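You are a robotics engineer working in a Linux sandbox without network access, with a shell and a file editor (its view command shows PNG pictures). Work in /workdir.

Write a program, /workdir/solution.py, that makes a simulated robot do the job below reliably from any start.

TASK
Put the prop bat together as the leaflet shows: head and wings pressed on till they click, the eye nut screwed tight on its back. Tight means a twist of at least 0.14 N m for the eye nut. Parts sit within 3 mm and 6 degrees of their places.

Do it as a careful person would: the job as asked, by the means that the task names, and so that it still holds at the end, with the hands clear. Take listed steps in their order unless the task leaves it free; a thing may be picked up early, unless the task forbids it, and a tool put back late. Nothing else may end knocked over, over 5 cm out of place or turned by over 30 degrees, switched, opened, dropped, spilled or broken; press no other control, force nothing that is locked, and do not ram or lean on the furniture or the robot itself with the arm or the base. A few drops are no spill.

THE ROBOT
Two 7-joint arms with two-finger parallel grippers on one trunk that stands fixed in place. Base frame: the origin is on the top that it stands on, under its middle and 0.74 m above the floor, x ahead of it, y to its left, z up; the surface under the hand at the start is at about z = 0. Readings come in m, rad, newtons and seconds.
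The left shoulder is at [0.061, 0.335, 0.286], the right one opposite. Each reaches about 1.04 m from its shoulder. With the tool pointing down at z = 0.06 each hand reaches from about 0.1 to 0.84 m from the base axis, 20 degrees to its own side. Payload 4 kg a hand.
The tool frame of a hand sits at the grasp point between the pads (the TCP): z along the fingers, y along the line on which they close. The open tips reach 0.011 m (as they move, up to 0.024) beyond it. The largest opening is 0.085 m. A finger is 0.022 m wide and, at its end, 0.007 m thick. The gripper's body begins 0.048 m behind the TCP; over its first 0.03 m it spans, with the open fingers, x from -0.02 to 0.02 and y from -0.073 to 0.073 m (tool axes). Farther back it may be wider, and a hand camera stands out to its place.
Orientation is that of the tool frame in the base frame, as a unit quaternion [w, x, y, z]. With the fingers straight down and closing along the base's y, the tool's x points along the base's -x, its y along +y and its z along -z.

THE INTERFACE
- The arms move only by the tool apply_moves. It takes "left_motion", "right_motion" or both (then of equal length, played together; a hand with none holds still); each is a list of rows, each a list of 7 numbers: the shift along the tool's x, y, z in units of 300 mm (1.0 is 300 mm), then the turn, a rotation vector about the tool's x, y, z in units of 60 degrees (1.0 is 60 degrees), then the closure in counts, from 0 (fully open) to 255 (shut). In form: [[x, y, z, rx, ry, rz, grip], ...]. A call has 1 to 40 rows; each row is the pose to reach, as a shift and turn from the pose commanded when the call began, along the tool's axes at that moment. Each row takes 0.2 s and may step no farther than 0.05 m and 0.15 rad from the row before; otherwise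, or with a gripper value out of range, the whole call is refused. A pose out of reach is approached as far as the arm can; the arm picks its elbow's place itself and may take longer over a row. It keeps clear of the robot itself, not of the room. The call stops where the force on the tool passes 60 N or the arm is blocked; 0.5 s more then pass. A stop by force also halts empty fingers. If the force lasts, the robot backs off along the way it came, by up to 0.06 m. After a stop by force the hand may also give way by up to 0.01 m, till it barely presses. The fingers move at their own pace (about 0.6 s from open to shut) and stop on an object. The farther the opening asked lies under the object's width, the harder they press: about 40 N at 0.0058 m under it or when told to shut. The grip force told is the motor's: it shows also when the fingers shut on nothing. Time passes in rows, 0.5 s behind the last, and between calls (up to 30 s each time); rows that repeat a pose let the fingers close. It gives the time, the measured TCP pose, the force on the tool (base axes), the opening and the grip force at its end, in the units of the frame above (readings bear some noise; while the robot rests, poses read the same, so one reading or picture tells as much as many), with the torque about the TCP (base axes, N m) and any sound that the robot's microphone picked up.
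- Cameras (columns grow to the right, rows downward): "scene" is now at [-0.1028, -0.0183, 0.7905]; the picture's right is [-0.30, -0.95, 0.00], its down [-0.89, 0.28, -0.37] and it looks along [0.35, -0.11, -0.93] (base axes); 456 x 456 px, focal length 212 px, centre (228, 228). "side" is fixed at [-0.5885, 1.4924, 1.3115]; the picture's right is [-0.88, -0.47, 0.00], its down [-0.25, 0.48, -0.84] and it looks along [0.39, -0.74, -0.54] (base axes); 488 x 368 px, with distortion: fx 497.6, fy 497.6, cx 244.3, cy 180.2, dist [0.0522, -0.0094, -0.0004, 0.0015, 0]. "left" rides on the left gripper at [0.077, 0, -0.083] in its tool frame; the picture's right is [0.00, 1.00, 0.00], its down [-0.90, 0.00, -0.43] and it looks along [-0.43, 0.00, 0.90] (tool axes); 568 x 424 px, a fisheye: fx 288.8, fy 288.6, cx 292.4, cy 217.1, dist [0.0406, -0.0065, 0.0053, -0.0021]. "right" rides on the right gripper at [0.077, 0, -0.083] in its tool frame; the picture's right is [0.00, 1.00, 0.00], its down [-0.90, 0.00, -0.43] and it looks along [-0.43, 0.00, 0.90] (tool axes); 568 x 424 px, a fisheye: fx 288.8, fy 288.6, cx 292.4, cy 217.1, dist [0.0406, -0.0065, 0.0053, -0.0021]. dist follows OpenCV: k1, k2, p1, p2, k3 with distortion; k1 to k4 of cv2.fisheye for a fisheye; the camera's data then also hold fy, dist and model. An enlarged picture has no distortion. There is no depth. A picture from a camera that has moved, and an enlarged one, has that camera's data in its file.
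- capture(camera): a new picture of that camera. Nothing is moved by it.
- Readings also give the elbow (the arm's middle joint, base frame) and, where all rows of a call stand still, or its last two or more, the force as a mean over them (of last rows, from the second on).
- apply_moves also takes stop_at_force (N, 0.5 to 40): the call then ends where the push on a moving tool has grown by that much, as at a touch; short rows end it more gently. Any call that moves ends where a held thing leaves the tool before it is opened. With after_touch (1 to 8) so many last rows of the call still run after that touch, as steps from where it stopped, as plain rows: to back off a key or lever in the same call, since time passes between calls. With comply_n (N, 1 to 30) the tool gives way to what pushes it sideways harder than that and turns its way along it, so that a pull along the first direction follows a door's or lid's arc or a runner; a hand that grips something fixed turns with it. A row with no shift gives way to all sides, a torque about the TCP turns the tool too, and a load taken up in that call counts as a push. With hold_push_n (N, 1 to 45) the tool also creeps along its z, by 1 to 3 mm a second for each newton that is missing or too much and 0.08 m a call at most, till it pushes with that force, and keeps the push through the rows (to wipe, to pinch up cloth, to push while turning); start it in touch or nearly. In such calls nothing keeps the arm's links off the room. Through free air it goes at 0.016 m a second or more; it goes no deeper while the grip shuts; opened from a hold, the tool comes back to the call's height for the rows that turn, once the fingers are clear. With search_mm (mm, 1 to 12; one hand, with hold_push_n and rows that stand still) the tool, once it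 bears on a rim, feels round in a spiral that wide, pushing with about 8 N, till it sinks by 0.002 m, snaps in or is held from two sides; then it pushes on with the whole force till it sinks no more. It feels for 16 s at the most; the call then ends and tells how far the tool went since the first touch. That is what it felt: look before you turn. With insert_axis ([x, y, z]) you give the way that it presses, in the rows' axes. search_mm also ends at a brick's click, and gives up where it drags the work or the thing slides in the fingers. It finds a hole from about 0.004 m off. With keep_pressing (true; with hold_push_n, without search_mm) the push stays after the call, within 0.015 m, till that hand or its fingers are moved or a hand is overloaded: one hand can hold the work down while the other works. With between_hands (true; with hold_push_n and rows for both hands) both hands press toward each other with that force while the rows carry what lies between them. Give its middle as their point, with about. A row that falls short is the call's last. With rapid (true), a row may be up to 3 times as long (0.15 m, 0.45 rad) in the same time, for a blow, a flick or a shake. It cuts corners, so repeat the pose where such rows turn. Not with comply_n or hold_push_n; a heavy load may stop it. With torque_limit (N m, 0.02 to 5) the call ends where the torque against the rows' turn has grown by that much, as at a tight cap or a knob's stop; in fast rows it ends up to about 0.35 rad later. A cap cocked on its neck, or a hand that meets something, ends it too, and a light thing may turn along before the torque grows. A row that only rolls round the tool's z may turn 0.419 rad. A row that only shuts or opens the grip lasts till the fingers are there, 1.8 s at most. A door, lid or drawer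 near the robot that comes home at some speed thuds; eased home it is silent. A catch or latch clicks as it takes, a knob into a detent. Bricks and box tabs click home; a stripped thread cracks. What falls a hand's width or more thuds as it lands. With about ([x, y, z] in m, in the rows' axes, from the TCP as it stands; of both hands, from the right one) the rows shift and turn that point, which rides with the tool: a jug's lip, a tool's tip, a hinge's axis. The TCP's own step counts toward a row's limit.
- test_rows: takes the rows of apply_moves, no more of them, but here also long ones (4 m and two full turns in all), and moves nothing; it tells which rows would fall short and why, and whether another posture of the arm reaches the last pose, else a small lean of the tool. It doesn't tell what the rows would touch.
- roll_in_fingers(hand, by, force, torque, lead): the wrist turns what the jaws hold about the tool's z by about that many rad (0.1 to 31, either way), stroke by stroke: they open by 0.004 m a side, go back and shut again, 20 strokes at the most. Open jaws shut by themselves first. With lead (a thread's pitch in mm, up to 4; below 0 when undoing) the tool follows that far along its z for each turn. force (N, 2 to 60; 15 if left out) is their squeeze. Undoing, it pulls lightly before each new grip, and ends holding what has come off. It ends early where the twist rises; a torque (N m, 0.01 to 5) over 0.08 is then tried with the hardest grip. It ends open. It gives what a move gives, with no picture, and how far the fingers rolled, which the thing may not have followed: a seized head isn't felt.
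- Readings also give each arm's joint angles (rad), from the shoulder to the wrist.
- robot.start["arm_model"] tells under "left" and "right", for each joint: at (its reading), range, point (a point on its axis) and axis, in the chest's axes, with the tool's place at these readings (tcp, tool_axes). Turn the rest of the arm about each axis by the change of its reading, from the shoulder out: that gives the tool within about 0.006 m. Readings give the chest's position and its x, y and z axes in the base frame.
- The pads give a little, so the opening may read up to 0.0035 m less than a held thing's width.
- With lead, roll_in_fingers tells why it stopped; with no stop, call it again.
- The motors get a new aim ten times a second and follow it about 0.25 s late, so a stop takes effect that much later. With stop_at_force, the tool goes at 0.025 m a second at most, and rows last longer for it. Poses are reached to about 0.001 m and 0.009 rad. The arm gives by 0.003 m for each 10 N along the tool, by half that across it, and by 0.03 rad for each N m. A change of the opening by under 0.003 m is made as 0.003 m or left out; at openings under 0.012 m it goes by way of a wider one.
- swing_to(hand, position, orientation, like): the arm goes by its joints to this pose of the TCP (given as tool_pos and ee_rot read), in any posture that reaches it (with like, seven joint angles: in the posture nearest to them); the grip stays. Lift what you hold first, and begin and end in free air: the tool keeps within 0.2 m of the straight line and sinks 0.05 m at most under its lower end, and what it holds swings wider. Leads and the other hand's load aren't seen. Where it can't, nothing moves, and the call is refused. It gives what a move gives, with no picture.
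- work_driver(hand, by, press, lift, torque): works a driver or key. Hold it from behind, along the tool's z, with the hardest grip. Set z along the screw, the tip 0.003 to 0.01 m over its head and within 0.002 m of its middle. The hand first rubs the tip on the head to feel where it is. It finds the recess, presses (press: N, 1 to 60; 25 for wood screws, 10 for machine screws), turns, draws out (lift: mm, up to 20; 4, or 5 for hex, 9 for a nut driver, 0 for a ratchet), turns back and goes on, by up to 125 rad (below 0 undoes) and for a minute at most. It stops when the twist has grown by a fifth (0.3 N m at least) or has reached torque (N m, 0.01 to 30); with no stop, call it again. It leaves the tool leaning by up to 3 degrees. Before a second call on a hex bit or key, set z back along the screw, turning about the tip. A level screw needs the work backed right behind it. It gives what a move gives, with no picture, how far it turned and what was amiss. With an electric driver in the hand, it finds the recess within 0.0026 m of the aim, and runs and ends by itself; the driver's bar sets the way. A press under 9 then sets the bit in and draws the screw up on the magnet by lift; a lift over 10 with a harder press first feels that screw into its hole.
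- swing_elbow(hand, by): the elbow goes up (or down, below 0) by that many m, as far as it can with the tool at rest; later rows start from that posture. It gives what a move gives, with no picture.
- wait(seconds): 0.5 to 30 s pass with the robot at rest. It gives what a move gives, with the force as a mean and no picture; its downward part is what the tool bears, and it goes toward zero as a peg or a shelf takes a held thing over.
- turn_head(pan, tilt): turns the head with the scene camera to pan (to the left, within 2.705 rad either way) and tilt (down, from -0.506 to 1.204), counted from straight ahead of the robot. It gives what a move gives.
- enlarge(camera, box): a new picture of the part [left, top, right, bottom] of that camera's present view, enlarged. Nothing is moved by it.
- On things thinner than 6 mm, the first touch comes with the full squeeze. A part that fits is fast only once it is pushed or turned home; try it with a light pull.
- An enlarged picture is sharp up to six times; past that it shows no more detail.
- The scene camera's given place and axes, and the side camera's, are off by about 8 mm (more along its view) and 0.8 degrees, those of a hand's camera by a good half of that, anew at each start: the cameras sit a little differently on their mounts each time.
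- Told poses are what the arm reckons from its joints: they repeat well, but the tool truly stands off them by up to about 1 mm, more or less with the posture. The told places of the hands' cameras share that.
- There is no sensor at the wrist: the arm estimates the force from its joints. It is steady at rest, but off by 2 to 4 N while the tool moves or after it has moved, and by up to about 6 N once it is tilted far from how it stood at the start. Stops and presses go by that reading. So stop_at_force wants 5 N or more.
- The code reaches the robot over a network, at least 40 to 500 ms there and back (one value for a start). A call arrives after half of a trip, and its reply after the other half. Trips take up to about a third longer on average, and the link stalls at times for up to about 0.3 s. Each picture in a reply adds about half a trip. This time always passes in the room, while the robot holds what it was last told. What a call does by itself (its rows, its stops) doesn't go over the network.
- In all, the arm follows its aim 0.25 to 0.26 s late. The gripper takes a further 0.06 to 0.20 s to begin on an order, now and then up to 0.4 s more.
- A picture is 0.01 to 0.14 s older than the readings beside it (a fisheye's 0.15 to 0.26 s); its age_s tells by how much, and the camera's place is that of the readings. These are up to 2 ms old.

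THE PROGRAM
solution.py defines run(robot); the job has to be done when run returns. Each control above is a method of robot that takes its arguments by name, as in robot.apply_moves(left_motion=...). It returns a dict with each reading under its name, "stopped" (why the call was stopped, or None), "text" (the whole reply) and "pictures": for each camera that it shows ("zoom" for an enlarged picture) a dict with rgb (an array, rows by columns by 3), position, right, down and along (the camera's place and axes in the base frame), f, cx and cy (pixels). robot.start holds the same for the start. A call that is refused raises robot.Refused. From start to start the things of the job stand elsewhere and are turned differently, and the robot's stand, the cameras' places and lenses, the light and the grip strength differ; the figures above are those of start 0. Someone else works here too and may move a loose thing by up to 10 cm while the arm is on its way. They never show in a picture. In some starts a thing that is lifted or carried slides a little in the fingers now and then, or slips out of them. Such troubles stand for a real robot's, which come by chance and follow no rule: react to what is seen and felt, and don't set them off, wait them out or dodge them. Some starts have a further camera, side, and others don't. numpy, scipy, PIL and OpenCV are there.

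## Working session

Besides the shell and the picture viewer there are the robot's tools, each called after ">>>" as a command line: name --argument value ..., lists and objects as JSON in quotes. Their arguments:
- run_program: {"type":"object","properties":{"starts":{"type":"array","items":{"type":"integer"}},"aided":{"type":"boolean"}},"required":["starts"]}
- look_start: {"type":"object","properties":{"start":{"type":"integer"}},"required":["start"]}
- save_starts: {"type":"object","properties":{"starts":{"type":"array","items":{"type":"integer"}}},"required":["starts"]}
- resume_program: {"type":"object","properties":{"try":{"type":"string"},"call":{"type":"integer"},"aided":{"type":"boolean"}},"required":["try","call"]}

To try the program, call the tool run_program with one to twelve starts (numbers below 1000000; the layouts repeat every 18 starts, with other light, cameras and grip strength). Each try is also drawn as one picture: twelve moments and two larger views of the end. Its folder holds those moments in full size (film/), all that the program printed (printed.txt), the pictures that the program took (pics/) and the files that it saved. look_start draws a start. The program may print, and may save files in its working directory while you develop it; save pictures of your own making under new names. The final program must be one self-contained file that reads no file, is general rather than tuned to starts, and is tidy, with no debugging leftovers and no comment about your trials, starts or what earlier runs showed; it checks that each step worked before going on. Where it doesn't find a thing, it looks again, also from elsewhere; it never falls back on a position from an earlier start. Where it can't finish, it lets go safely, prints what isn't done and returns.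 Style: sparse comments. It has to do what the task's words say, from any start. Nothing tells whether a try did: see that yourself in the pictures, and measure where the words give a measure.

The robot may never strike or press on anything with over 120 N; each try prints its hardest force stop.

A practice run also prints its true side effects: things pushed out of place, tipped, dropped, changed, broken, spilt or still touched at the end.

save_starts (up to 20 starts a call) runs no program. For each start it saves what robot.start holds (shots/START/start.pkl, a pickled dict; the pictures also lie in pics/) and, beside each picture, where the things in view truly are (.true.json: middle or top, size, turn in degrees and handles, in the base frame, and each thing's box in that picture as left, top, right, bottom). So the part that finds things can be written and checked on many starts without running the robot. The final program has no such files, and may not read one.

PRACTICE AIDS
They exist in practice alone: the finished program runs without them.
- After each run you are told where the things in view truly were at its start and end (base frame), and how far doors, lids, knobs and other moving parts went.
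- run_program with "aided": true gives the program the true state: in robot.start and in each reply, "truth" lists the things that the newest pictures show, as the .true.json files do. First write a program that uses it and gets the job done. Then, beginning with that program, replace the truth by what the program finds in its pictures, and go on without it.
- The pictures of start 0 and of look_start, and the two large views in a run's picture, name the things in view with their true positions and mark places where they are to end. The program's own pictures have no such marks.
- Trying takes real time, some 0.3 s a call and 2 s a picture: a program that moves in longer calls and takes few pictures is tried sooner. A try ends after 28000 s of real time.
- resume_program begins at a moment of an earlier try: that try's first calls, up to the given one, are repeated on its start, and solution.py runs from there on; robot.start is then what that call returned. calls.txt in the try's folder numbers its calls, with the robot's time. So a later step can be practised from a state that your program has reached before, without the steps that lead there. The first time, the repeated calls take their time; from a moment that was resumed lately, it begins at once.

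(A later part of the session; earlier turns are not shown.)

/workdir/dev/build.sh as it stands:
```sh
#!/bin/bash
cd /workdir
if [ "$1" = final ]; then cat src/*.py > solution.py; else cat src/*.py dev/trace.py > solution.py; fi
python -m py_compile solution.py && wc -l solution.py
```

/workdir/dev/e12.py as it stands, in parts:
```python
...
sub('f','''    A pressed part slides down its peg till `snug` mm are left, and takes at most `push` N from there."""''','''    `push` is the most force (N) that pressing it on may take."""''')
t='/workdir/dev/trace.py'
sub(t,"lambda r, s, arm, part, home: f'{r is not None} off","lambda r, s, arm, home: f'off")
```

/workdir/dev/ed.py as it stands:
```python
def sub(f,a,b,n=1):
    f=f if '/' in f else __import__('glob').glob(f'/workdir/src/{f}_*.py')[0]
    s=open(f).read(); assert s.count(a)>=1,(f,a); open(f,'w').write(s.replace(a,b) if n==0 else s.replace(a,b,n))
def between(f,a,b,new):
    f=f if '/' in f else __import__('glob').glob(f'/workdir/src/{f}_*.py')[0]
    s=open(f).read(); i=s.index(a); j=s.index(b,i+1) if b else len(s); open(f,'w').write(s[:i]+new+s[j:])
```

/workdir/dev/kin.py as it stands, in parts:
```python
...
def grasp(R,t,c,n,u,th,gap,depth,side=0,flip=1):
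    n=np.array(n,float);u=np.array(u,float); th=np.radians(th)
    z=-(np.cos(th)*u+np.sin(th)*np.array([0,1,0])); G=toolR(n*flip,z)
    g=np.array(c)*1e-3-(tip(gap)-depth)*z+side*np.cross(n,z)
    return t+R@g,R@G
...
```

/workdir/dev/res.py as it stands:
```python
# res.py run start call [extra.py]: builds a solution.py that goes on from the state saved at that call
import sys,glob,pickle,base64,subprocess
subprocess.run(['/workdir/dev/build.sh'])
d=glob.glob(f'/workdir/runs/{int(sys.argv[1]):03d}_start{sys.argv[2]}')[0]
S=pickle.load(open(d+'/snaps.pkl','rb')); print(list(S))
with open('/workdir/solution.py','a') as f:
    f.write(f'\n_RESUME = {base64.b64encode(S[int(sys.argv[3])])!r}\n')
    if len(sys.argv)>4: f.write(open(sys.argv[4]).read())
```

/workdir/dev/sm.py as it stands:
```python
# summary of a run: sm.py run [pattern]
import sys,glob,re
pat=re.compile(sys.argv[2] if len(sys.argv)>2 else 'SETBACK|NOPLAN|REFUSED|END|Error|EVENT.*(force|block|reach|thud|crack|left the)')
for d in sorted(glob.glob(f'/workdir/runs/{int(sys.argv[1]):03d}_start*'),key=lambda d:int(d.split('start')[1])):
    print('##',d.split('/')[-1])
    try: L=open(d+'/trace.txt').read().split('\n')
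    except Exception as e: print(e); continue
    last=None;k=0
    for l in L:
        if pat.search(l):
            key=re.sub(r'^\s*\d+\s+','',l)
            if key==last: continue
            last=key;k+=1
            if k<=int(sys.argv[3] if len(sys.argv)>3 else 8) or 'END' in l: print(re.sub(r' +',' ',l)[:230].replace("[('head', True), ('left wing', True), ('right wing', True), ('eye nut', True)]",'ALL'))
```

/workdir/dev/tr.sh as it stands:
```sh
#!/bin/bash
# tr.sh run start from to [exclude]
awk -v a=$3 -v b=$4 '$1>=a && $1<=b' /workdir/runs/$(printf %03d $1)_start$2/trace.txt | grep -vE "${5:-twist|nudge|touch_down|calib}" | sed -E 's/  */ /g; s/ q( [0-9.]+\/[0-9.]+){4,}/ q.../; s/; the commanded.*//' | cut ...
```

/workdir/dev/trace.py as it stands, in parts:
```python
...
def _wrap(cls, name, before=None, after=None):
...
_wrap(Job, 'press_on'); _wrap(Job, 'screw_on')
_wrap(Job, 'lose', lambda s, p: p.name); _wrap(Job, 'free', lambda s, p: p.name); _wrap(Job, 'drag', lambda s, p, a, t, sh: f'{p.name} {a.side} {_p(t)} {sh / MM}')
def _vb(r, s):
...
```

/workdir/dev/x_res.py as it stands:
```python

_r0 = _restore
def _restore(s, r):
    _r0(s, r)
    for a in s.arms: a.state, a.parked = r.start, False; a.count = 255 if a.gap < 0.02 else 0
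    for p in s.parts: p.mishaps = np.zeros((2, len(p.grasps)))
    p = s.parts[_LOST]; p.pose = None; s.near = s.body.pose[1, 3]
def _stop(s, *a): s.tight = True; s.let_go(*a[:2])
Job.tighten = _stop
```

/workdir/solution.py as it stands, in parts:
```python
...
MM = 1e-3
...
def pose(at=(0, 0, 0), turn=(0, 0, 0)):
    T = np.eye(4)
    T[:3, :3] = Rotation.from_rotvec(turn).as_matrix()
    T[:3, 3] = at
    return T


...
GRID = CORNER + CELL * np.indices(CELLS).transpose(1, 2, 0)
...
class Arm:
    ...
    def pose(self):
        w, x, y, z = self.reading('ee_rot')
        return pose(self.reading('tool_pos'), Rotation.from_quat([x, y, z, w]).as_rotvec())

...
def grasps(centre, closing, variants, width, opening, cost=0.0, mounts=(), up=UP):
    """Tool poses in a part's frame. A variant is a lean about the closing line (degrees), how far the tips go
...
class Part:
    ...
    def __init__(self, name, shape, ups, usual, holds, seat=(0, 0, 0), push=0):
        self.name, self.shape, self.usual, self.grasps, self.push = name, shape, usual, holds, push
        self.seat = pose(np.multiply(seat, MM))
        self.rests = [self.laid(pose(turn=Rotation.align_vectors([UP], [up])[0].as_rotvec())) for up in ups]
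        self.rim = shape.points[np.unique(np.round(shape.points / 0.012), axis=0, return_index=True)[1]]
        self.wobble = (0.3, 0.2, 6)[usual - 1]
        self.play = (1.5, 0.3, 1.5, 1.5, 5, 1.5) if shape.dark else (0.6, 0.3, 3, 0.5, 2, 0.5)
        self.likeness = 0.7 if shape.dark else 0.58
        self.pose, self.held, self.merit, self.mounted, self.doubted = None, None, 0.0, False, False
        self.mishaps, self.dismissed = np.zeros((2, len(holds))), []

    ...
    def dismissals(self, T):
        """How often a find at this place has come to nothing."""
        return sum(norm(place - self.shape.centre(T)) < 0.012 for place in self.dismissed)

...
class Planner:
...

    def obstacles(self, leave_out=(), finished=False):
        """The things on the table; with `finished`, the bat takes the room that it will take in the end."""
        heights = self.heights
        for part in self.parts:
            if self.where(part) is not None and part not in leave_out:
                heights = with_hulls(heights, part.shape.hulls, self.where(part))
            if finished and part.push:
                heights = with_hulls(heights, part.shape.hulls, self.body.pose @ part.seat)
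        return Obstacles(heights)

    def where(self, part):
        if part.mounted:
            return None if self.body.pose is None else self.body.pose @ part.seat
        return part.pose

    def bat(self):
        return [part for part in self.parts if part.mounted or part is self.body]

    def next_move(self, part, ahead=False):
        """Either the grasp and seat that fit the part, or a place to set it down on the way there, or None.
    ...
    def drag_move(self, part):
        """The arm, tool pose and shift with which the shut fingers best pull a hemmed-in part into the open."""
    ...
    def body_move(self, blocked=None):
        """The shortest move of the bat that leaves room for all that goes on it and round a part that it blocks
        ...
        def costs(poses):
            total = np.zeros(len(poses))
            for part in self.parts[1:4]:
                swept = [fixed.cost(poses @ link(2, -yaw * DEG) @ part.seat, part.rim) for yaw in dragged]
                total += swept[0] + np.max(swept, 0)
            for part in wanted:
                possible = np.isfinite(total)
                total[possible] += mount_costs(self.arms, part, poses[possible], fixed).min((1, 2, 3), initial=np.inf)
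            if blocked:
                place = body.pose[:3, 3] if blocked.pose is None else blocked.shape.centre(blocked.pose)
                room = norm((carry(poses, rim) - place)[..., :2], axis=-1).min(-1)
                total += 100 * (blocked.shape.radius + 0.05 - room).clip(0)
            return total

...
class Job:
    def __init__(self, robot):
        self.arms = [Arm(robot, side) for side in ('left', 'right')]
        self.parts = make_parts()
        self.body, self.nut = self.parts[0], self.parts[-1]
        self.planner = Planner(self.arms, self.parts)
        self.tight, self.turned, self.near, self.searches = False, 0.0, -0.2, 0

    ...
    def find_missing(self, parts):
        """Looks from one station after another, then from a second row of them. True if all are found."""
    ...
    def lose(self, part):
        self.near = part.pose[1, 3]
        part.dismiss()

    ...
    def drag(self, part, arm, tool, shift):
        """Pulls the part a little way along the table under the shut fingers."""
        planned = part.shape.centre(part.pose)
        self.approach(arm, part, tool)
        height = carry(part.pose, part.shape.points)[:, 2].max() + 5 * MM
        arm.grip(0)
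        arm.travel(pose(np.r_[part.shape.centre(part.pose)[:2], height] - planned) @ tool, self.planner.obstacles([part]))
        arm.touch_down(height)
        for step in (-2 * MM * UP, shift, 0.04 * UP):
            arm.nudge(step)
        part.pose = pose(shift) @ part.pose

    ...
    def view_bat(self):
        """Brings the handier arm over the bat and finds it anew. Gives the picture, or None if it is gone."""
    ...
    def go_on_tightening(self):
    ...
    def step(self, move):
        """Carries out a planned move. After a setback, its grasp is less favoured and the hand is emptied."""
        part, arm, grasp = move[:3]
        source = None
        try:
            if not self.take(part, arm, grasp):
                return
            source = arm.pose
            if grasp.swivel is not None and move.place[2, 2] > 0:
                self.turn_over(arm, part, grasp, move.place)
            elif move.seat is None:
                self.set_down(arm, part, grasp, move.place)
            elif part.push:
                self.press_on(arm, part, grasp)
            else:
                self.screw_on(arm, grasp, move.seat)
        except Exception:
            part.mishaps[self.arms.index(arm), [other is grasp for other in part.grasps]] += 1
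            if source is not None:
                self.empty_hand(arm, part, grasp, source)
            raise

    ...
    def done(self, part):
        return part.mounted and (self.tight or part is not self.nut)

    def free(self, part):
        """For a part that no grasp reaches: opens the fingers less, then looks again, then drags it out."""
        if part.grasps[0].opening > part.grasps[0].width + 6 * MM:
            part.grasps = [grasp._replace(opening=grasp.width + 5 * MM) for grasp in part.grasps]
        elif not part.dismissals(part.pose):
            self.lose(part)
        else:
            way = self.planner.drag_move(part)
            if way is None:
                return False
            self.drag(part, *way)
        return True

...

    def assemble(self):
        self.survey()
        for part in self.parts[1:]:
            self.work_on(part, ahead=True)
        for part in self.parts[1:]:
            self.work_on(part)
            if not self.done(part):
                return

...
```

```bash
cd /workdir/dev && cat > /tmp/e.py <<'E'
from ed import *
between('h','    def free(','    def assemble(','''    def free(self, part, ahead):
        """Tries one remedy after another for a part that is not to be found or reached. False once none is left."""
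        part.remedies += 1
        move = self.planner.body_move(part) if part.remedies <= 3 else None
        if move:
            self.step(move)
        elif ahead or part.pose is None:
            return False
        elif part.grasps[0].opening > part.grasps[0].width + 6 * MM:
            part.grasps = [grasp._replace(opening=grasp.width + 5 * MM) for grasp in part.grasps]
        elif not part.dismissals(part.pose):
            self.lose(part)
        elif part.remedies % 2 and (way := self.planner.drag_move(part)):
            self.drag(part, *way)
        else:
            self.planner.trim(part)
        return part.remedies < 9

    def advance(self, part, ahead):
        """Does the next thing that the part needs, first making room for the bat. False if nothing is left to do."""
        if self.tight:
            self.view_bat()
        if not (part.mounted or self.find_missing([part])):
            return self.free(part, ahead)
        move = self.planner.body_move()
        if move is None and part.mounted:
            if self.done(part):
                return False
            self.go_on_tightening()
            return True
        move = move or self.planner.next_move(part, ahead)
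        if move is None:
            return self.free(part, ahead)
        if ahead and move.seat is not None:
            return False
        self.step(move)
        return True

    def work_on(self, part, ahead=False):
        """Fits the part, or with `ahead` only lays it ready."""
        part.remedies = 0
        for _ in range(30):
            if self.body.doubted:
                self.body.doubted = False
                self.lose(self.body)
            try:
                if not self.find_missing([self.body]) or not self.advance(part, ahead):
                    return
            except Setback as setback:
                print(setback)

''')
sub('h','self.tight, self.turned, self.near, self.searches = False, 0.0, -0.2, 0','self.tight, self.turned, self.near = False, 0.0, -0.2')
sub('h','            source = arm.pose\n','            source, part.remedies = arm.pose, 0\n')
sub('h','part.pose = pose(shift) @ part.pose','part.pose = pose(shift / 2) @ part.pose')
sub('f','self.mishaps, self.dismissed = np.zeros((2, len(holds))), []','self.mishaps, self.dismissed, self.remedies = np.zeros((2, len(holds))), [], 0')
sub('g','''    def obstacles(self, leave_out''','''    def trim(self, part):
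        """The map errs on the safe side: takes a cell off the things round the part."""
        near = norm(GRID - part.pose[:2, 3], axis=-1) < 0.12
        self.heights = np.where(near, ndimage.grey_erosion(self.heights, 3), self.heights)

    def obstacles(self, leave_out''')
sub('g','total += 100 * (blocked.shape.radius + 0.05 - room).clip(0)','total += 200 * (blocked.shape.radius + 0.065 - room).clip(0)')
sub('/workdir/dev/trace.py',"_wrap(Job, 'free', lambda s, p: p.name)","_wrap(Job, 'free', lambda s, p, a: (p.name, p.remedies))")
E
python - < /tmp/e.py; python --version; sed -n 636,646p ../runs/034_start1/calls.txt | head -3;  python res.py 34 1 618 x_res.py; echo "_LOST = 4" >> ../solution.py
```

```text
Python 3.13.15
636 1116.6 s test_rows
637 1120.9 s apply_moves
638 1122.2 s apply_moves
1772 solution.py
[49, 77, 119, 156, 192, 229, 259, 303, 384, 417, 457, 496, 523, 531, 567, 618]
```

>>> resume_program --try "runs/034_start1" --call 645 --aided true

```text
start 1: the program ran to its end; ended at 1634 s after 238 calls; force stops 0; side effects: none; picture: runs/035_start1/film.png
truly, at the start (base frame, m): bat body middle [0.272, 0.119, 0.042], turned 90.0 degrees; bat head middle [0.348, -0.105, 0.016], turned 25.0 degrees; left bat wing middle [0.191, -0.168, 0.008], turned 129.0 degrees; right bat wing middle [0.361, -0.257, 0.008], turned 91.0 degrees; eye nut middle [0.425, -0.127, 0.006], turned -87.0 degrees; bat leaflet middle [0.605, 0.06, 0.133], turned -89.0 degrees; small headstone middle [0.33, 0.315, 0.044], turned -90.0 degrees
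truly, at the end (base frame, m): bat body middle [0.189, 0.117, 0.042], turned 80.0 degrees; bat head middle [0.199, 0.173, 0.077], turned 80.0 degrees; left bat wing middle [0.096, 0.138, 0.066], turned 81.0 degrees; right bat wing middle [0.282, 0.105, 0.066], turned 79.0 degrees; eye nut middle [0.187, 0.107, 0.101], turned 37.0 degrees; tall picket middle [0.278, 0.753, 0.089], turned -90.0 degrees; tall picket middle [0.278, 0.697, 0.089], turned -90.0 degrees; short picket middle [0.222, 0.697, 0.074], turned -90.0 degrees
The bat is assembled.
```

```bash
cd /workdir/dev && ./tr.sh 35 1 0 330 | head -30; python res.py 34 9 185 x_res.py; echo "_LOST = 1" >> ../solution.py
```

```text
 0 scan ((1, 0.05), (1,))
 6 examine -> body 0.85 [191.5 159.1 -0.1] y99 t0 pic 2 q 0.85/1.00 err [ 1.8 -0.5 -0.1] yaw -0.5 tilt 0.2/0
 6 scan ((0, 0.3), (1,))
 10 examine -> eye nut 0.77 [301.5 273.2 9.7] y-32 t102 pic 4 q... err [-0. 1.6 -0.2] yaw 1.5 tilt 102.1/102
 10 NOPLAN next_move ['eye nut', True] 0s
 10 free ('eye nut', 0)
 10 step body right g1 > [190. 120. 0.] y80 t0
 15 examine -> body 0.90 [190.5 160.6 0.6] y99 t0 pic 5 q 0.90/0.97 err [0.8 0.9 0.6] yaw -0.6 tilt 0.2/0
 23 take -> z 74.6 F [-2.5 0.9 1.2] gap 37.4 g 28 off [-0.6 0. 0.4] [-0.1 -0.1 0.1] q3 -0.1
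 27 in_hand -> pic 6 q... moved [-0. 0. -0.] [-0. 0. -0.] err [ 0.3 -0.1 1.4] yaw -0.7 tilt 0.3/0 gap 37.4
 33 NOPLAN next_move ['eye nut', True] 0s
 33 free ('eye nut', 1)
 33 NOPLAN next_move ['eye nut', False] 0s
 33 free ('eye nut', 0)
 33 NOPLAN next_move ['eye nut', False] 0s
 33 free ('eye nut', 1)
 33 lose eye nut
 33 scan ((0, 0.3), (1,))
 39 examine -> body 0.14 [189.3 143.4 -0.1] y88 t0 pic 8 q 0.14/0.91 0.14/0.93 err [-0.9 23.8 -0.1] yaw 7.3 tilt 0.1/0
 40 examine -> eye nut 0.77 [301.3 272.8 9.8] y-32 t102 pic 9 q... err [-0.2 1.2 -0.1] yaw 1.4 tilt 102.1/102
 41 examine -> eye nut 0.76 [301.3 272.8 9.8] y-32 t102 pic 10 q... err [-0.3 1.2 -0.1] yaw 1.4 tilt 102.1/102
 41 scan ((1, 0.05), (1,))
 47 examine -> body 0.91 [190.8 118.9 -0.1] y80 t0 pic 12 q 0.11/1.00 0.91/1.00 err [ 0.6 -0.7 -0.1] yaw -0.7 tilt 0.1/0
 48 examine -> eye nut 0.72 [302.7 270.3 9.9] y-31 t102 pic 13 q... err [ 1.4 -1.4 0.1] yaw 2.5 tilt 102.0/102
 48 scan ((0, 0.55), (1,))
 52 examine -> eye nut 0.30 [180.4 721.2 -0.1] y-71 t0 pic 15 q... err [-111.6 465.2 12.6] yaw -37.9 tilt 0.1/102
 52 scan ((0, 0.05), (1,))
 54 scan ((1, -0.2), (1,))
 59 scan ((0, -0.2), (1,))
 62 scan ((1, -0.45), (1,))
1772 solution.py
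[51, 79, 116, 156, 185, 294, 374, 452, 531, 609, 688, 766, 843, 922]
```

>>> resume_program --try "runs/034_start9" --call 212 --aided true

```text
start 9: the program ran to its end; ended at 1274 s after 477 calls; force stops 0; side effects: none; picture: runs/036_start9/film.png
truly, at the start (base frame, m): bat body middle [0.277, 0.16, 0.042], turned 34.0 degrees; bat head middle [0.358, -0.043, 0.016], turned -77.0 degrees; left bat wing middle [0.163, -0.174, 0.008], turned -178.0 degrees; right bat wing middle [0.415, -0.159, 0.008], turned 1.0 degrees; eye nut middle [0.289, -0.273, 0.006], turned -6.0 degrees; bat leaflet middle [0.626, -0.155, 0.133], turned -91.0 degrees; small headstone middle [0.33, 0.315, 0.044], turned -90.0 degrees; finial middle [0.267, 0.287, 0.024], turned 90.0 degrees
truly, at the end (base frame, m): bat body middle [0.269, 0.162, 0.042], turned -61.0 degrees; bat head middle [0.297, 0.113, 0.077], turned -61.0 degrees; left bat wing middle [0.354, 0.203, 0.066], turned -61.0 degrees; right bat wing middle [0.189, 0.112, 0.066], turned -61.0 degrees; eye nut middle [0.264, 0.171, 0.101], turned -150.0 degrees; tall picket middle [0.278, 0.753, 0.089], turned -90.0 degrees; tall picket middle [0.278, 0.697, 0.089], turned -90.0 degrees; short picket middle [0.222, 0.753, 0.074], turned -90.0 degrees; short picket middle [0.222, 0.697, 0.074], turned -90.0 degrees
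The bat is assembled.
```

```bash
cd /workdir/dev && W=150 ./tr.sh 36 9 0 330 'twist|nudge|calib|scan' | head -50
```

```text
 6 examine -> body 0.99 [266.6 160.3 1.1] y-60 t0 pic 2 q 0.99/1.00 err [-3.1 -0.5 1.1] yaw 1.1 tilt 0.3/0
 7 examine -> head 0.99 [519.3 -23.7 11.4] y177 t76 pic 3 q... err [-1. 3. 0.9] yaw 0.2 tilt 75.7/76
 7 NOPLAN next_move ['head', True] 0s
 7 free ('head', 0)
 7 NOPLAN next_move ['eye nut', True] 0s
 7 free ('eye nut', 0)
 7 NOPLAN next_move ['head', False] 0s
 7 free ('head', 0)
 7 NOPLAN next_move ['head', False] 0s
 7 free ('head', 1)
 7 lose head
 11 examine -> body 1.00 [269.5 162.2 1.7] y-61 t0 pic 5 q 1.00/1.00 err [-0.1 1.4 1.7] yaw 0.5 tilt 0.3/0
 12 examine -> head 0.98 [520.7 -24.6 12. ] y176 t79 pic 6 q... err [0.6 1.9 0.2] yaw -0.9 tilt 78.6/76
 16 examine -> head 0.99 [518.9 -23.9 11.8] y177 t76 pic 8 q... err [-1.3 2.8 1.3] yaw 0.3 tilt 75.7/76
 19 examine -> head 0.94 [516.5 -24.9 11.5] y177 t76 pic 10 q... err [-3.8 1.9 0.9] yaw 0.1 tilt 75.8/76
 23 examine -> head 0.97 [520.5 -25.4 12.4] y176 t77 pic 12 q... err [-0. 1.4 1.5] yaw -0.8 tilt 76.5/76
 26 examine -> head 0.18 [274.9 295.1 -0.1] y-138 t1 pic 14 q... err [-239.8 341.3 10.6] yaw 45.1 tilt 0.8/76
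 35 NOPLAN next_move ['head', False] 0s
 35 free ('head', 2)
 35 drag head left [496.2 -55. 33.6] y30 t140 [-40. 0. 0.]
 40 examine -> head 0.99 [522.4 -26.8 12.9] y176 t76 pic 18 q 0.99/1.00 err [1.8 0. 2.2] yaw -0.8 tilt 76.0/76
 49 touch_down -> pads at 35.1
 52 step head right g49 > [470. 20. 11.1] y146 t76
 59 examine -> head 0.98 [522.5 -34.4 16.4] y162 t90 pic 19 q... err [ 0.5 -0.4 0.5] yaw 0.5 tilt 89.9/90
 59 take -> None
 59 NOPLAN next_move ['head', False] 0s
 59 free ('head', 3)
 59 NOPLAN next_move ['head', False] 0s
 59 free ('head', 4)
 59 drag head right [502.7 -43.1 31.9] y120 t140 [-34.6 20. 0. ]
 65 examine -> head 0.98 [522.5 -33.9 16.9] y161 t90 pic 20 q 0.98/1.00 err [0.5 0.1 0.8] yaw 0.3 tilt 90.3/90
 80 touch_down -> pads at 23.6
 83 step head right g49 > [470. -20. 16.8] y131 t90
 91 examine -> head 0.98 [522.1 -34.7 16.6] y162 t90 pic 21 q... err [0.3 0.1 0.8] yaw 0.3 tilt 89.7/90
 91 take -> None
 91 NOPLAN next_move ['head', False] 0s
 91 free ('head', 5)
 91 step head right g169 > [430. 20. 16.6] y132 t90
 99 examine -> head 0.98 [522.1 -34.6 16.9] y162 t90 pic 22 q 0.98/1.00 err [0.2 0.2 1.1] yaw 0.1 tilt 89.7/90
 111 take -> z 25.8 F [-1.8 1.5 3.4] gap 49.6 g 38 off [0.1 0. 1.2] [-0. 0.1 0.3] q3 0.0
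 115 in_hand -> pic 23 q 0.98/0.71 moved [-2.1 -0.8 1.1] [-1. -0.5 -0.2] err [-0.7 0.4 -0.1] yaw 0.9 tilt 90.8/89 gap 49.6
 124 step head left g75 > [430. 20. 0.] y0 t0
 133 examine -> head 0.99 [430.6 18.8 17.5] y129 t91 pic 24 q 0.99/1.00 err [ 0.9 -0.7 1.1] yaw -0.7 tilt 91.1/90
 147 touch_down -> pads at 0.2
 150 take -> z 25.8 F [-1.4 1.1 0.3] gap 29.6 g 38 off [0.5 0. 0.9] [ 0.2 -0.2 0.1] q3 0.2
 155 in_hand -> pic 25 q 0.99/0.69 moved [-0.6 -0.5 0.9] [-0.6 0.2 -0.4] err [ 1.2 -0.3 0.5] yaw 0.4 tilt 0.4/1 gap 29.6
 161 step head left g0 seat 0
 169 examine -> head 1.00 [429.2 20.8 0.1] y-1 t1 pic 26 q 1.00/1.00 err [-0.2 0.7 -0.3] yaw -0.8 tilt 0.6/0
 177 take -> z 38.2 F [-1.4 1.7 -1. ] gap 37.4 g 38 off [ 0. -0. 0.8] [-0.1 -0.3 0.3] q3 -0.0
 181 in_hand -> pic 27 q 1.00/0.79 moved [-0.7 -0. -0.9] [-0.3 -0.3 0. ] err [0.5 0.2 0.5] yaw -0.4 tilt 0.4/0 gap 37.4
```

```bash
cd /workdir/dev && ./build.sh && cat seat.py | head -40; ls ../runs/036_start9; cat ../runs/036_start9/printed.txt
```

```text
1772 solution.py
from fv import *
import sys
for run in sys.argv[1:]:
  for d in sorted(glob.glob(f'/workdir/runs/{int(run):03d}_start*'),key=lambda d:int(d.split('start')[1])):
    D=pickle.load(open(d+'/fits.pkl','rb')); out=[]
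    for n,seat in (('bat head',(49,0,52)),('left bat wing',(8,31,58)),('right bat wing',(8,-31,58))):
        L=[f['truth'] for f in D['fits'] if n in f['truth'] and 'bat body' in f['truth'] and f['truth'][n]['centre'][2]>0.06][-25:]
        if not L or 'True), (\'eye' not in open(d+'/trace.txt').read()[-300:]: continue
        E=np.array([[*(carry(inv(truepose(t['bat body'])),np.array([t[n]['centre']]))[0]/MM-np.add(seat,MID[n])),wrap((t[n]['yaw']-t['bat body']['yaw'])*DEG)/DEG,t[n]['tilt']] for t in L])
        out.append(n[:5]+str(np.round(np.median(E,0),1)))
    print(d.split('/')[-1],*out)
calls.txt
film
film.png
fits.pkl
moves.txt
pics
printed.txt
snaps.pkl
solution.py
trace.txt
The bat is assembled.
```

>>> run_program --starts '[36,37,38,39,40,41,42,43,44]' --aided true

```text
start 36: the program ran to its end; ended at 1223 s after 710 calls; force stops 0; side effects: none; picture: runs/037_start36/film.png
truly, at the start (base frame, m): bat body middle [0.372, 0.096, 0.042], turned -109.0 degrees; bat head middle [0.088, 0.071, 0.016], turned 66.0 degrees; left bat wing middle [0.212, -0.065, 0.008], turned 85.0 degrees; right bat wing middle [0.322, -0.298, 0.008], turned 179.0 degrees; eye nut middle [0.244, -0.215, 0.006], turned 155.0 degrees; small headstone middle [0.33, 0.215, 0.044], turned -90.0 degrees; finial middle [0.267, 0.187, 0.024], turned 90.0 degrees; bat leaflet middle [0.603, -0.097, 0.133], turned -98.0 degrees; finial middle [0.267, 0.245, 0.024], turned 90.0 degrees; finial middle [0.211, 0.187, 0.024], turned 90.0 degrees; finial middle [0.211, 0.245, 0.024], turned 90.0 degrees; fence leaflet middle [0.614, 0.42, 0.133], turned -90.0 degrees; fence cross rail middle [0.33, 0.42, 0.006], turned -90.0 degrees
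truly, at the end (base frame, m): bat body middle [0.346, 0.079, 0.042], turned -63.0 degrees; bat head middle [0.372, 0.029, 0.077], turned -63.0 degrees; left bat wing middle [0.432, 0.118, 0.066], turned -62.0 degrees; right bat wing middle [0.264, 0.032, 0.066], turned -63.0 degrees; eye nut middle [0.341, 0.088, 0.096], turned 81.0 degrees; tall picket middle [0.278, 0.653, 0.089], turned -90.0 degrees; short picket middle [0.222, 0.653, 0.074], turned -90.0 degrees; tall picket middle [0.278, 0.597, 0.089], turned -90.0 degrees; short picket middle [0.222, 0.597, 0.074], turned -90.0 degrees
the eye nut is not where it was
the eye nut is not where it was
the eye nut is not where it was
The bat is assembled.

start 37: the program ran to its end; ended at 745 s after 453 calls; force stops 0; side effects: none; picture: runs/037_start37/film.png
truly, at the start (base frame, m): bat body middle [0.272, 0.119, 0.042], turned 90.0 degrees; bat head middle [0.348, -0.105, 0.016], turned 25.0 degrees; left bat wing middle [0.191, -0.168, 0.008], turned 129.0 degrees; right bat wing middle [0.361, -0.257, 0.008], turned 91.0 degrees; eye nut middle [0.425, -0.127, 0.006], turned -87.0 degrees; bat leaflet middle [0.605, 0.06, 0.133], turned -89.0 degrees; small headstone middle [0.33, 0.315, 0.044], turned -90.0 degrees
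truly, at the end (base frame, m): bat body middle [0.277, 0.119, 0.042], turned 66.0 degrees; bat head middle [0.299, 0.171, 0.077], turned 67.0 degrees; left bat wing middle [0.192, 0.162, 0.066], turned 67.0 degrees; right bat wing middle [0.365, 0.086, 0.066], turned 66.0 degrees; eye nut middle [0.272, 0.11, 0.096], turned -120.0 degrees; tall picket middle [0.278, 0.753, 0.089], turned -90.0 degrees; tall picket middle [0.278, 0.697, 0.089], turned -90.0 degrees; short picket middle [0.222, 0.753, 0.074], turned -90.0 degrees; short picket middle [0.222, 0.697, 0.074], turned -90.0 degrees
The bat is assembled.

start 38: the program ran to its end; ended at 781 s after 549 calls; force stops 0; side effects: none; picture: runs/037_start38/film.png
truly, at the start (base frame, m): bat body middle [0.15, -0.225, 0.042], turned -1.0 degrees; bat head middle [0.323, -0.244, 0.016], turned -115.0 degrees; left bat wing middle [0.176, -0.455, 0.008], turned -134.0 degrees; right bat wing middle [0.29, -0.072, 0.008], turned 164.0 degrees; eye nut middle [0.31, -0.425, 0.006], turned 90.0 degrees; bat leaflet middle [0.554, -0.225, 0.133], turned -84.0 degrees; small headstone middle [0.33, 0.115, 0.044], turned -90.0 degrees; finial middle [0.267, 0.087, 0.024], turned 90.0 degrees; finial middle [0.267, 0.145, 0.024], turned 90.0 degrees; finial middle [0.211, 0.087, 0.024], turned 90.0 degrees
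truly, at the end (base frame, m): bat body middle [0.107, -0.102, 0.042], turned -58.0 degrees; bat head middle [0.136, -0.15, 0.077], turned -58.0 degrees; left bat wing middle [0.189, -0.057, 0.066], turned -58.0 degrees; right bat wing middle [0.029, -0.156, 0.066], turned -59.0 degrees; eye nut middle [0.101, -0.094, 0.096], turned 116.0 degrees; tall picket middle [0.278, 0.553, 0.089], turned -90.0 degrees; short picket middle [0.222, 0.553, 0.074], turned -90.0 degrees; tall picket middle [0.278, 0.497, 0.089], turned -90.0 degrees; short picket middle [0.222, 0.497, 0.074], turned -90.0 degrees
The bat is assembled.

start 39: the program ran to its end; ended at 940 s after 531 calls; force stops 0; side effects: none; picture: runs/037_start39/film.png
truly, at the start (base frame, m): bat body middle [0.233, -0.095, 0.042], turned -126.0 degrees; bat head middle [0.171, 0.217, 0.016], turned -60.0 degrees; left bat wing middle [0.268, -0.287, 0.008], turned 166.0 degrees; right bat wing middle [0.366, 0.088, 0.008], turned 136.0 degrees; eye nut middle [0.415, -0.087, 0.006], turned 87.0 degrees; bat leaflet middle [0.596, -0.071, 0.133], turned -86.0 degrees; small headstone middle [0.33, 0.315, 0.044], turned -90.0 degrees; finial middle [0.267, 0.287, 0.024], turned 90.0 degrees; finial middle [0.211, 0.287, 0.024], turned 90.0 degrees; finial middle [0.267, 0.345, 0.024], turned 90.0 degrees
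truly, at the end (base frame, m): bat body middle [0.23, -0.075, 0.042], turned -163.0 degrees; bat head middle [0.176, -0.092, 0.077], turned -164.0 degrees; left bat wing middle [0.254, -0.167, 0.066], turned -162.0 degrees; right bat wing middle [0.197, 0.014, 0.066], turned -163.0 degrees; eye nut middle [0.24, -0.072, 0.096], turned -18.0 degrees; tall picket middle [0.278, 0.753, 0.089], turned -90.0 degrees; tall picket middle [0.278, 0.697, 0.089], turned -90.0 degrees; short picket middle [0.222, 0.753, 0.074], turned -90.0 degrees; short picket middle [0.222, 0.697, 0.074], turned -90.0 degrees
The bat is assembled.

start 40: the program ran to its end; ended at 1247 s after 725 calls; force stops 0; side effects: none; picture: runs/037_start40/film.png
truly, at the start (base frame, m): bat body middle [0.428, -0.182, 0.042], turned -72.0 degrees; bat head middle [0.363, -0.019, 0.016], turned 10.0 degrees; left bat wing middle [0.229, -0.154, 0.008], turned 23.0 degrees; right bat wing middle [0.1, 0.052, 0.008], turned 178.0 degrees; eye nut middle [0.21, -0.336, 0.006], turned -116.0 degrees; bat leaflet middle [0.617, 0.007, 0.133], turned -91.0 degrees
truly, at the end (base frame, m): bat body middle [0.409, -0.154, 0.042], turned -164.0 degrees; bat head middle [0.355, -0.17, 0.077], turned -164.0 degrees; left bat wing middle [0.431, -0.246, 0.066], turned -163.0 degrees; right bat wing middle [0.379, -0.065, 0.066], turned -164.0 degrees; eye nut middle [0.419, -0.151, 0.096], turned 11.0 degrees; tall picket middle [0.278, 0.753, 0.089], turned -90.0 degrees; tall picket middle [0.278, 0.697, 0.089], turned -90.0 degrees; short picket middle [0.222, 0.753, 0.074], turned -90.0 degrees; short picket middle [0.222, 0.697, 0.074], turned -90.0 degrees
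the left arm was held up
the left arm was held up
the head is not where it was
the left arm was held up
the right arm was held up
The bat is assembled.

start 41: the program ran to its end; ended at 856 s after 480 calls; force stops 0; side effects: none; picture: runs/037_start41/film.png
truly, at the start (base frame, m): bat body middle [0.393, -0.239, 0.042], turned -21.0 degrees; bat head middle [0.245, 0.061, 0.016], turned 92.0 degrees; left bat wing middle [0.133, -0.138, 0.008], turned 108.0 degrees; right bat wing middle [0.123, 0.114, 0.008], turned 2.0 degrees; eye nut middle [0.404, -0.044, 0.006], turned -89.0 degrees; bat leaflet middle [0.597, -0.042, 0.133], turned -91.0 degrees; small headstone middle [0.33, 0.315, 0.044], turned -90.0 degrees; finial middle [0.267, 0.287, 0.024], turned 90.0 degrees; finial middle [0.211, 0.287, 0.024], turned 90.0 degrees; finial middle [0.267, 0.345, 0.024], turned 90.0 degrees; finial middle [0.211, 0.345, 0.024], turned 90.0 degrees
truly, at the end (base frame, m): bat body middle [0.369, -0.245, 0.042], turned -2.0 degrees; bat head middle [0.425, -0.247, 0.077], turned -2.0 degrees; left bat wing middle [0.377, -0.15, 0.066], turned -2.0 degrees; right bat wing middle [0.37, -0.339, 0.066], turned -3.0 degrees; eye nut middle [0.358, -0.244, 0.096], turned -174.0 degrees; tall picket middle [0.278, 0.753, 0.089], turned -90.0 degrees; tall picket middle [0.278, 0.697, 0.089], turned -90.0 degrees; short picket middle [0.222, 0.753, 0.074], turned -90.0 degrees; short picket middle [0.222, 0.697, 0.074], turned -90.0 degrees
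The bat is assembled.

start 42: the program ran to its end; ended at 951 s after 626 calls; force stops 0; side effects: none; picture: runs/037_start42/film.png
truly, at the start (base frame, m): bat body middle [0.203, -0.557, 0.042], turned -119.0 degrees; bat head middle [0.341, -0.53, 0.016], turned 75.0 degrees; left bat wing middle [0.106, -0.717, 0.008], turned 112.0 degrees; right bat wing middle [0.198, -0.333, 0.008], turned -158.0 degrees; eye nut middle [0.373, -0.668, 0.006], turned -26.0 degrees; fence leaflet middle [0.614, 0.02, 0.133], turned -90.0 degrees; small headstone middle [0.33, -0.185, 0.044], turned -90.0 degrees; fence cross rail middle [0.33, 0.02, 0.006], turned -90.0 degrees; finial middle [0.267, -0.155, 0.024], turned 90.0 degrees; finial middle [0.267, -0.213, 0.024], turned 90.0 degrees; tall picket middle [0.278, 0.197, 0.089], turned -90.0 degrees; finial middle [0.211, -0.155, 0.024], turned 90.0 degrees; finial middle [0.211, -0.213, 0.024], turned 90.0 degrees
truly, at the end (base frame, m): bat body middle [0.2, -0.554, 0.042], turned -142.0 degrees; bat head middle [0.156, -0.588, 0.077], turned -143.0 degrees; left bat wing middle [0.254, -0.632, 0.066], turned -142.0 degrees; right bat wing middle [0.139, -0.482, 0.066], turned -143.0 degrees; eye nut middle [0.208, -0.548, 0.096], turned 2.0 degrees
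the right arm was held up
the right arm was held up
the right arm was held up
The bat is assembled.

start 43: the program ran to its end; ended at 942 s after 475 calls; force stops 0; side effects: none; picture: runs/037_start43/film.png
truly, at the start (base frame, m): bat body middle [0.35, -0.086, 0.042], turned -83.0 degrees; bat head middle [0.372, 0.059, 0.016], turned 174.0 degrees; left bat wing middle [0.186, -0.155, 0.008], turned -180.0 degrees; right bat wing middle [0.348, 0.193, 0.008], turned 92.0 degrees; eye nut middle [0.301, 0.077, 0.006], turned 175.0 degrees; bat leaflet middle [0.578, 0.067, 0.133], turned -87.0 degrees; small headstone middle [0.33, 0.315, 0.044], turned -90.0 degrees; finial middle [0.267, 0.287, 0.024], turned 90.0 degrees; finial middle [0.267, 0.345, 0.024], turned 90.0 degrees; finial middle [0.211, 0.287, 0.024], turned 90.0 degrees; finial middle [0.211, 0.345, 0.024], turned 90.0 degrees; fence leaflet middle [0.614, 0.52, 0.133], turned -90.0 degrees
truly, at the end (base frame, m): bat body middle [0.349, -0.115, 0.042], turned -163.0 degrees; bat head middle [0.295, -0.132, 0.077], turned -162.0 degrees; left bat wing middle [0.372, -0.207, 0.066], turned -163.0 degrees; right bat wing middle [0.317, -0.026, 0.066], turned -163.0 degrees; eye nut middle [0.359, -0.112, 0.096], turned 26.0 degrees; tall picket middle [0.278, 0.753, 0.089], turned -90.0 degrees; tall picket middle [0.278, 0.697, 0.089], turned -90.0 degrees; short picket middle [0.222, 0.753, 0.074], turned -90.0 degrees; short picket middle [0.222, 0.697, 0.074], turned -90.0 degrees
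The bat is assembled.

start 44: the program ran to its end; ended at 1070 s after 560 calls; force stops 0; side effects: none; picture: runs/037_start44/film.png
truly, at the start (base frame, m): bat body middle [0.103, -0.185, 0.042], turned 136.0 degrees; bat head middle [0.295, -0.099, 0.016], turned 20.0 degrees; left bat wing middle [0.293, -0.266, 0.008], turned -116.0 degrees; right bat wing middle [0.287, 0.018, 0.008], turned -131.0 degrees; eye nut middle [0.219, -0.114, 0.006], turned 77.0 degrees; bat leaflet middle [0.593, -0.123, 0.133], turned -95.0 degrees; small headstone middle [0.33, 0.215, 0.044], turned -90.0 degrees
truly, at the end (base frame, m): bat body middle [0.107, -0.102, 0.042], turned -63.0 degrees; bat head middle [0.132, -0.152, 0.077], turned -63.0 degrees; left bat wing middle [0.194, -0.063, 0.066], turned -63.0 degrees; right bat wing middle [0.025, -0.148, 0.066], turned -64.0 degrees; eye nut middle [0.103, -0.092, 0.096], turned 155.0 degrees; tall picket middle [0.278, 0.653, 0.089], turned -90.0 degrees; short picket middle [0.222, 0.653, 0.074], turned -90.0 degrees; tall picket middle [0.278, 0.597, 0.089], turned -90.0 degrees; short picket middle [0.222, 0.597, 0.074], turned -90.0 degrees
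the right arm was held up
the right arm was held up
the left arm was held up
The bat is assembled.
```

```bash
cd /workdir/dev && python sm.py 37 'SETBACK|NOPLAN|REFUSED|END|Error|EVENT.*(force|block|reach|thud|crack|left the)|view_bat|TEST' 14 | cut -c1-200; python seat.py 37
```

```text
## 037_start36
 362 SETBACK in take the eye nut is not where it was
 707 view_bat -> [346.7 78.4 -0.3] y-63 t0 pic 101 q 0.90/1.00 0.98/0.63 base gap 275 mast 159 err [-0.1 0.8 -0.3] yaw -0.1 tilt 0.0/0 nut 1.4187723886397012
 710 END ALL True cpu 178 pics 101
## 037_start37
 450 view_bat -> [276.9 120.8 -0.2] y66 t0 pic 55 q 0.90/1.00 0.98/0.54 base gap 97 mast 163 err [-0.8 0.2 -0.2] yaw 0.3 tilt 0.2/0 nut 1.0623280192770024
 453 END ALL True cpu 34 pics 55
## 037_start38
 546 view_bat -> [ 107.7 -103.6 -0.2] y-58 t0 pic 66 q 0.93/1.00 0.97/0.63 base gap 87 mast 70 err [ 0. -0.3 -0.2] yaw -0.5 tilt 0.2/0 nut 2.0390870421941196
 549 END ALL True cpu 47 pics 66
## 037_start39
 528 view_bat -> [227.5 -77.1 -0.3] y-162 t0 pic 64 q 0.90/1.00 0.99/0.63 base gap 162 mast 108 err [-0.9 -1.4 -0.3] yaw 0.6 tilt 0.3/0 nut 2.8283931704826393
 531 END ALL True cpu 71 pics 64
## 037_start40
 137 EVENT apply_moves stopped in row 14 (left hand): the held thing left the tool; the commanded pose is now the measured one ['heard: thud'] [0.0, 52.0]
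 137 SETBACK in follow the left arm was held up
 247 EVENT apply_moves stopped in row 14 (left hand): the held thing left the tool; the commanded pose is now the measured one [] [0.0, 42.0]
 247 SETBACK in follow the left arm was held up
 305 SETBACK in take the head is not where it was
 333 EVENT apply_moves stopped in row 7 (left hand): the held thing left the tool; the commanded pose is now the measured one [] [10.0, 84.8]
 333 SETBACK in follow the left arm was held up
 528 EVENT apply_moves stopped in row 3 (right hand): the held thing left the tool; the commanded pose is now the measured one [] [52.0, 0.0]
 528 SETBACK in follow the right arm was held up
 722 view_bat -> [ 406.9 -155.5 -0.2] y-164 t0 pic 84 q 0.92/1.00 0.99/0.62 base gap 271 mast 288 err [-0.3 -0.8 -0.2] yaw 0.4 tilt 0.4/0 nut 0.19346084772541666
 725 END ALL True cpu 151 pics 84
## 037_start41
 477 view_bat -> [ 371.5 -244.2 -0.2] y-2 t0 pic 56 q 0.93/1.00 0.99/0.53 base gap 225 mast 321 err [ 0.6 0.9 -0.2] yaw -0.0 tilt 0.3/0 nut 0.10293960264354439
 480 END ALL True cpu 36 pics 56
## 037_start42
 84 EVENT apply_moves stopped in row 19 (right hand): the held thing left the tool; the commanded pose is now the measured one [] [85.1, 10.1]
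 84 SETBACK in follow the right arm was held up
 221 EVENT apply_moves stopped in row 8 (right hand): the held thing left the tool; the commanded pose is now the measured one [] [85.1, 0.0]
 221 SETBACK in follow the right arm was held up
 371 EVENT apply_moves stopped in row 4 (right hand): the held thing left the tool; the commanded pose is now the measured one ['heard: thud'] [85.1, 0.0]
 371 SETBACK in follow the right arm was held up
 623 view_bat -> [ 199.2 -555.2 -0.1] y-142 t0 pic 81 q 0.93/1.00 0.98/0.62 base gap 61 mast 394 err [ 0.3 -0.1 -0.1] yaw -0.1 tilt 0.2/0 nut 0.03606823644709716
 626 END ALL True cpu 109 pics 81
## 037_start43
 472 view_bat -> [ 346.7 -115.2 -0.3] y-163 t0 pic 56 q 0.95/1.00 1.00/0.62 base gap 243 mast 224 err [-0.6 0.4 -0.3] yaw 0.2 tilt 0.3/0 nut 0.4439141030585735
 475 END ALL True cpu 36 pics 56
## 037_start44
 103 EVENT apply_moves stopped in row 17 (right hand): the held thing left the tool; the commanded pose is now the measured one [] [46.7, 21.8]
 103 SETBACK in follow the right arm was held up
 183 EVENT apply_moves stopped in row 19 (right hand): the held thing left the tool; the commanded pose is now the measured one [] [51.8, 0.0]
 183 SETBACK in follow the right arm was held up
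 351 EVENT apply_moves stopped in row 1 (left hand): the held thing left the tool; the commanded pose is now the measured one [] [0.0, 84.8]
 351 SETBACK in follow the left arm was held up
 557 view_bat -> [ 108. -104.1 0.1] y-64 t0 pic 65 q 0.94/1.00 0.98/0.62 base gap 98 mast 63 err [ 0.2 -0.5 0.1] yaw -0.7 tilt 0.2/0 nut 2.6924677577321616
 560 END ALL True cpu 54 pics 65
037_start36 bat h[0.5 0.5 0.3 0.  0. ] left [-1.  -0.2  0.3  1.   0. ] right[-0.6  0.1  0.3  0.   0. ]
037_start37 bat h[0.6 1.1 0.3 1.  0. ] left [-0.6  0.6  0.3  1.   0. ] right[0.3 0.7 0.3 0.  0. ]
037_start38 bat h[ 0.2 -0.8  0.3  0.   0. ] left [-0.  -1.1  0.3  0.   0. ] right[-0.8 -0.3  0.3 -1.   0. ]
037_start39 bat h[ 0.7  0.5  0.3 -1.   0. ] left [-1.4  0.5  0.3  1.   0. ] right[ 0.2 -0.3  0.3  0.   0. ]
037_start40 bat h[0.4 0.5 0.3 0.  0. ] left [-1.1  0.   0.3  1.   0. ] right[-1.   0.7  0.3  0.   0. ]
037_start41 bat h[ 0.1 -0.   0.3  0.   0. ] left [-0.6  0.7  0.3  0.   0. ] right[-1.   0.6  0.3 -1.   0. ]
037_start42 bat h[-0.3 -0.3  0.3 -1.   0. ] left [0.2 0.2 0.3 0.  0. ] right[-1.6  0.2  0.3 -1.   0. ]
037_start43 bat h[0.7 0.5 0.3 1.  0. ] left [-0.4  0.2  0.3  0.   0. ] right[-0.7  0.   0.3  0.   0. ]
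037_start44 bat h[ 0.  -0.4  0.3  0.   1. ] left [-0.6  0.7  0.3  0.   0. ] right[-1.5  0.6  0.3 -1.   0. ]
```

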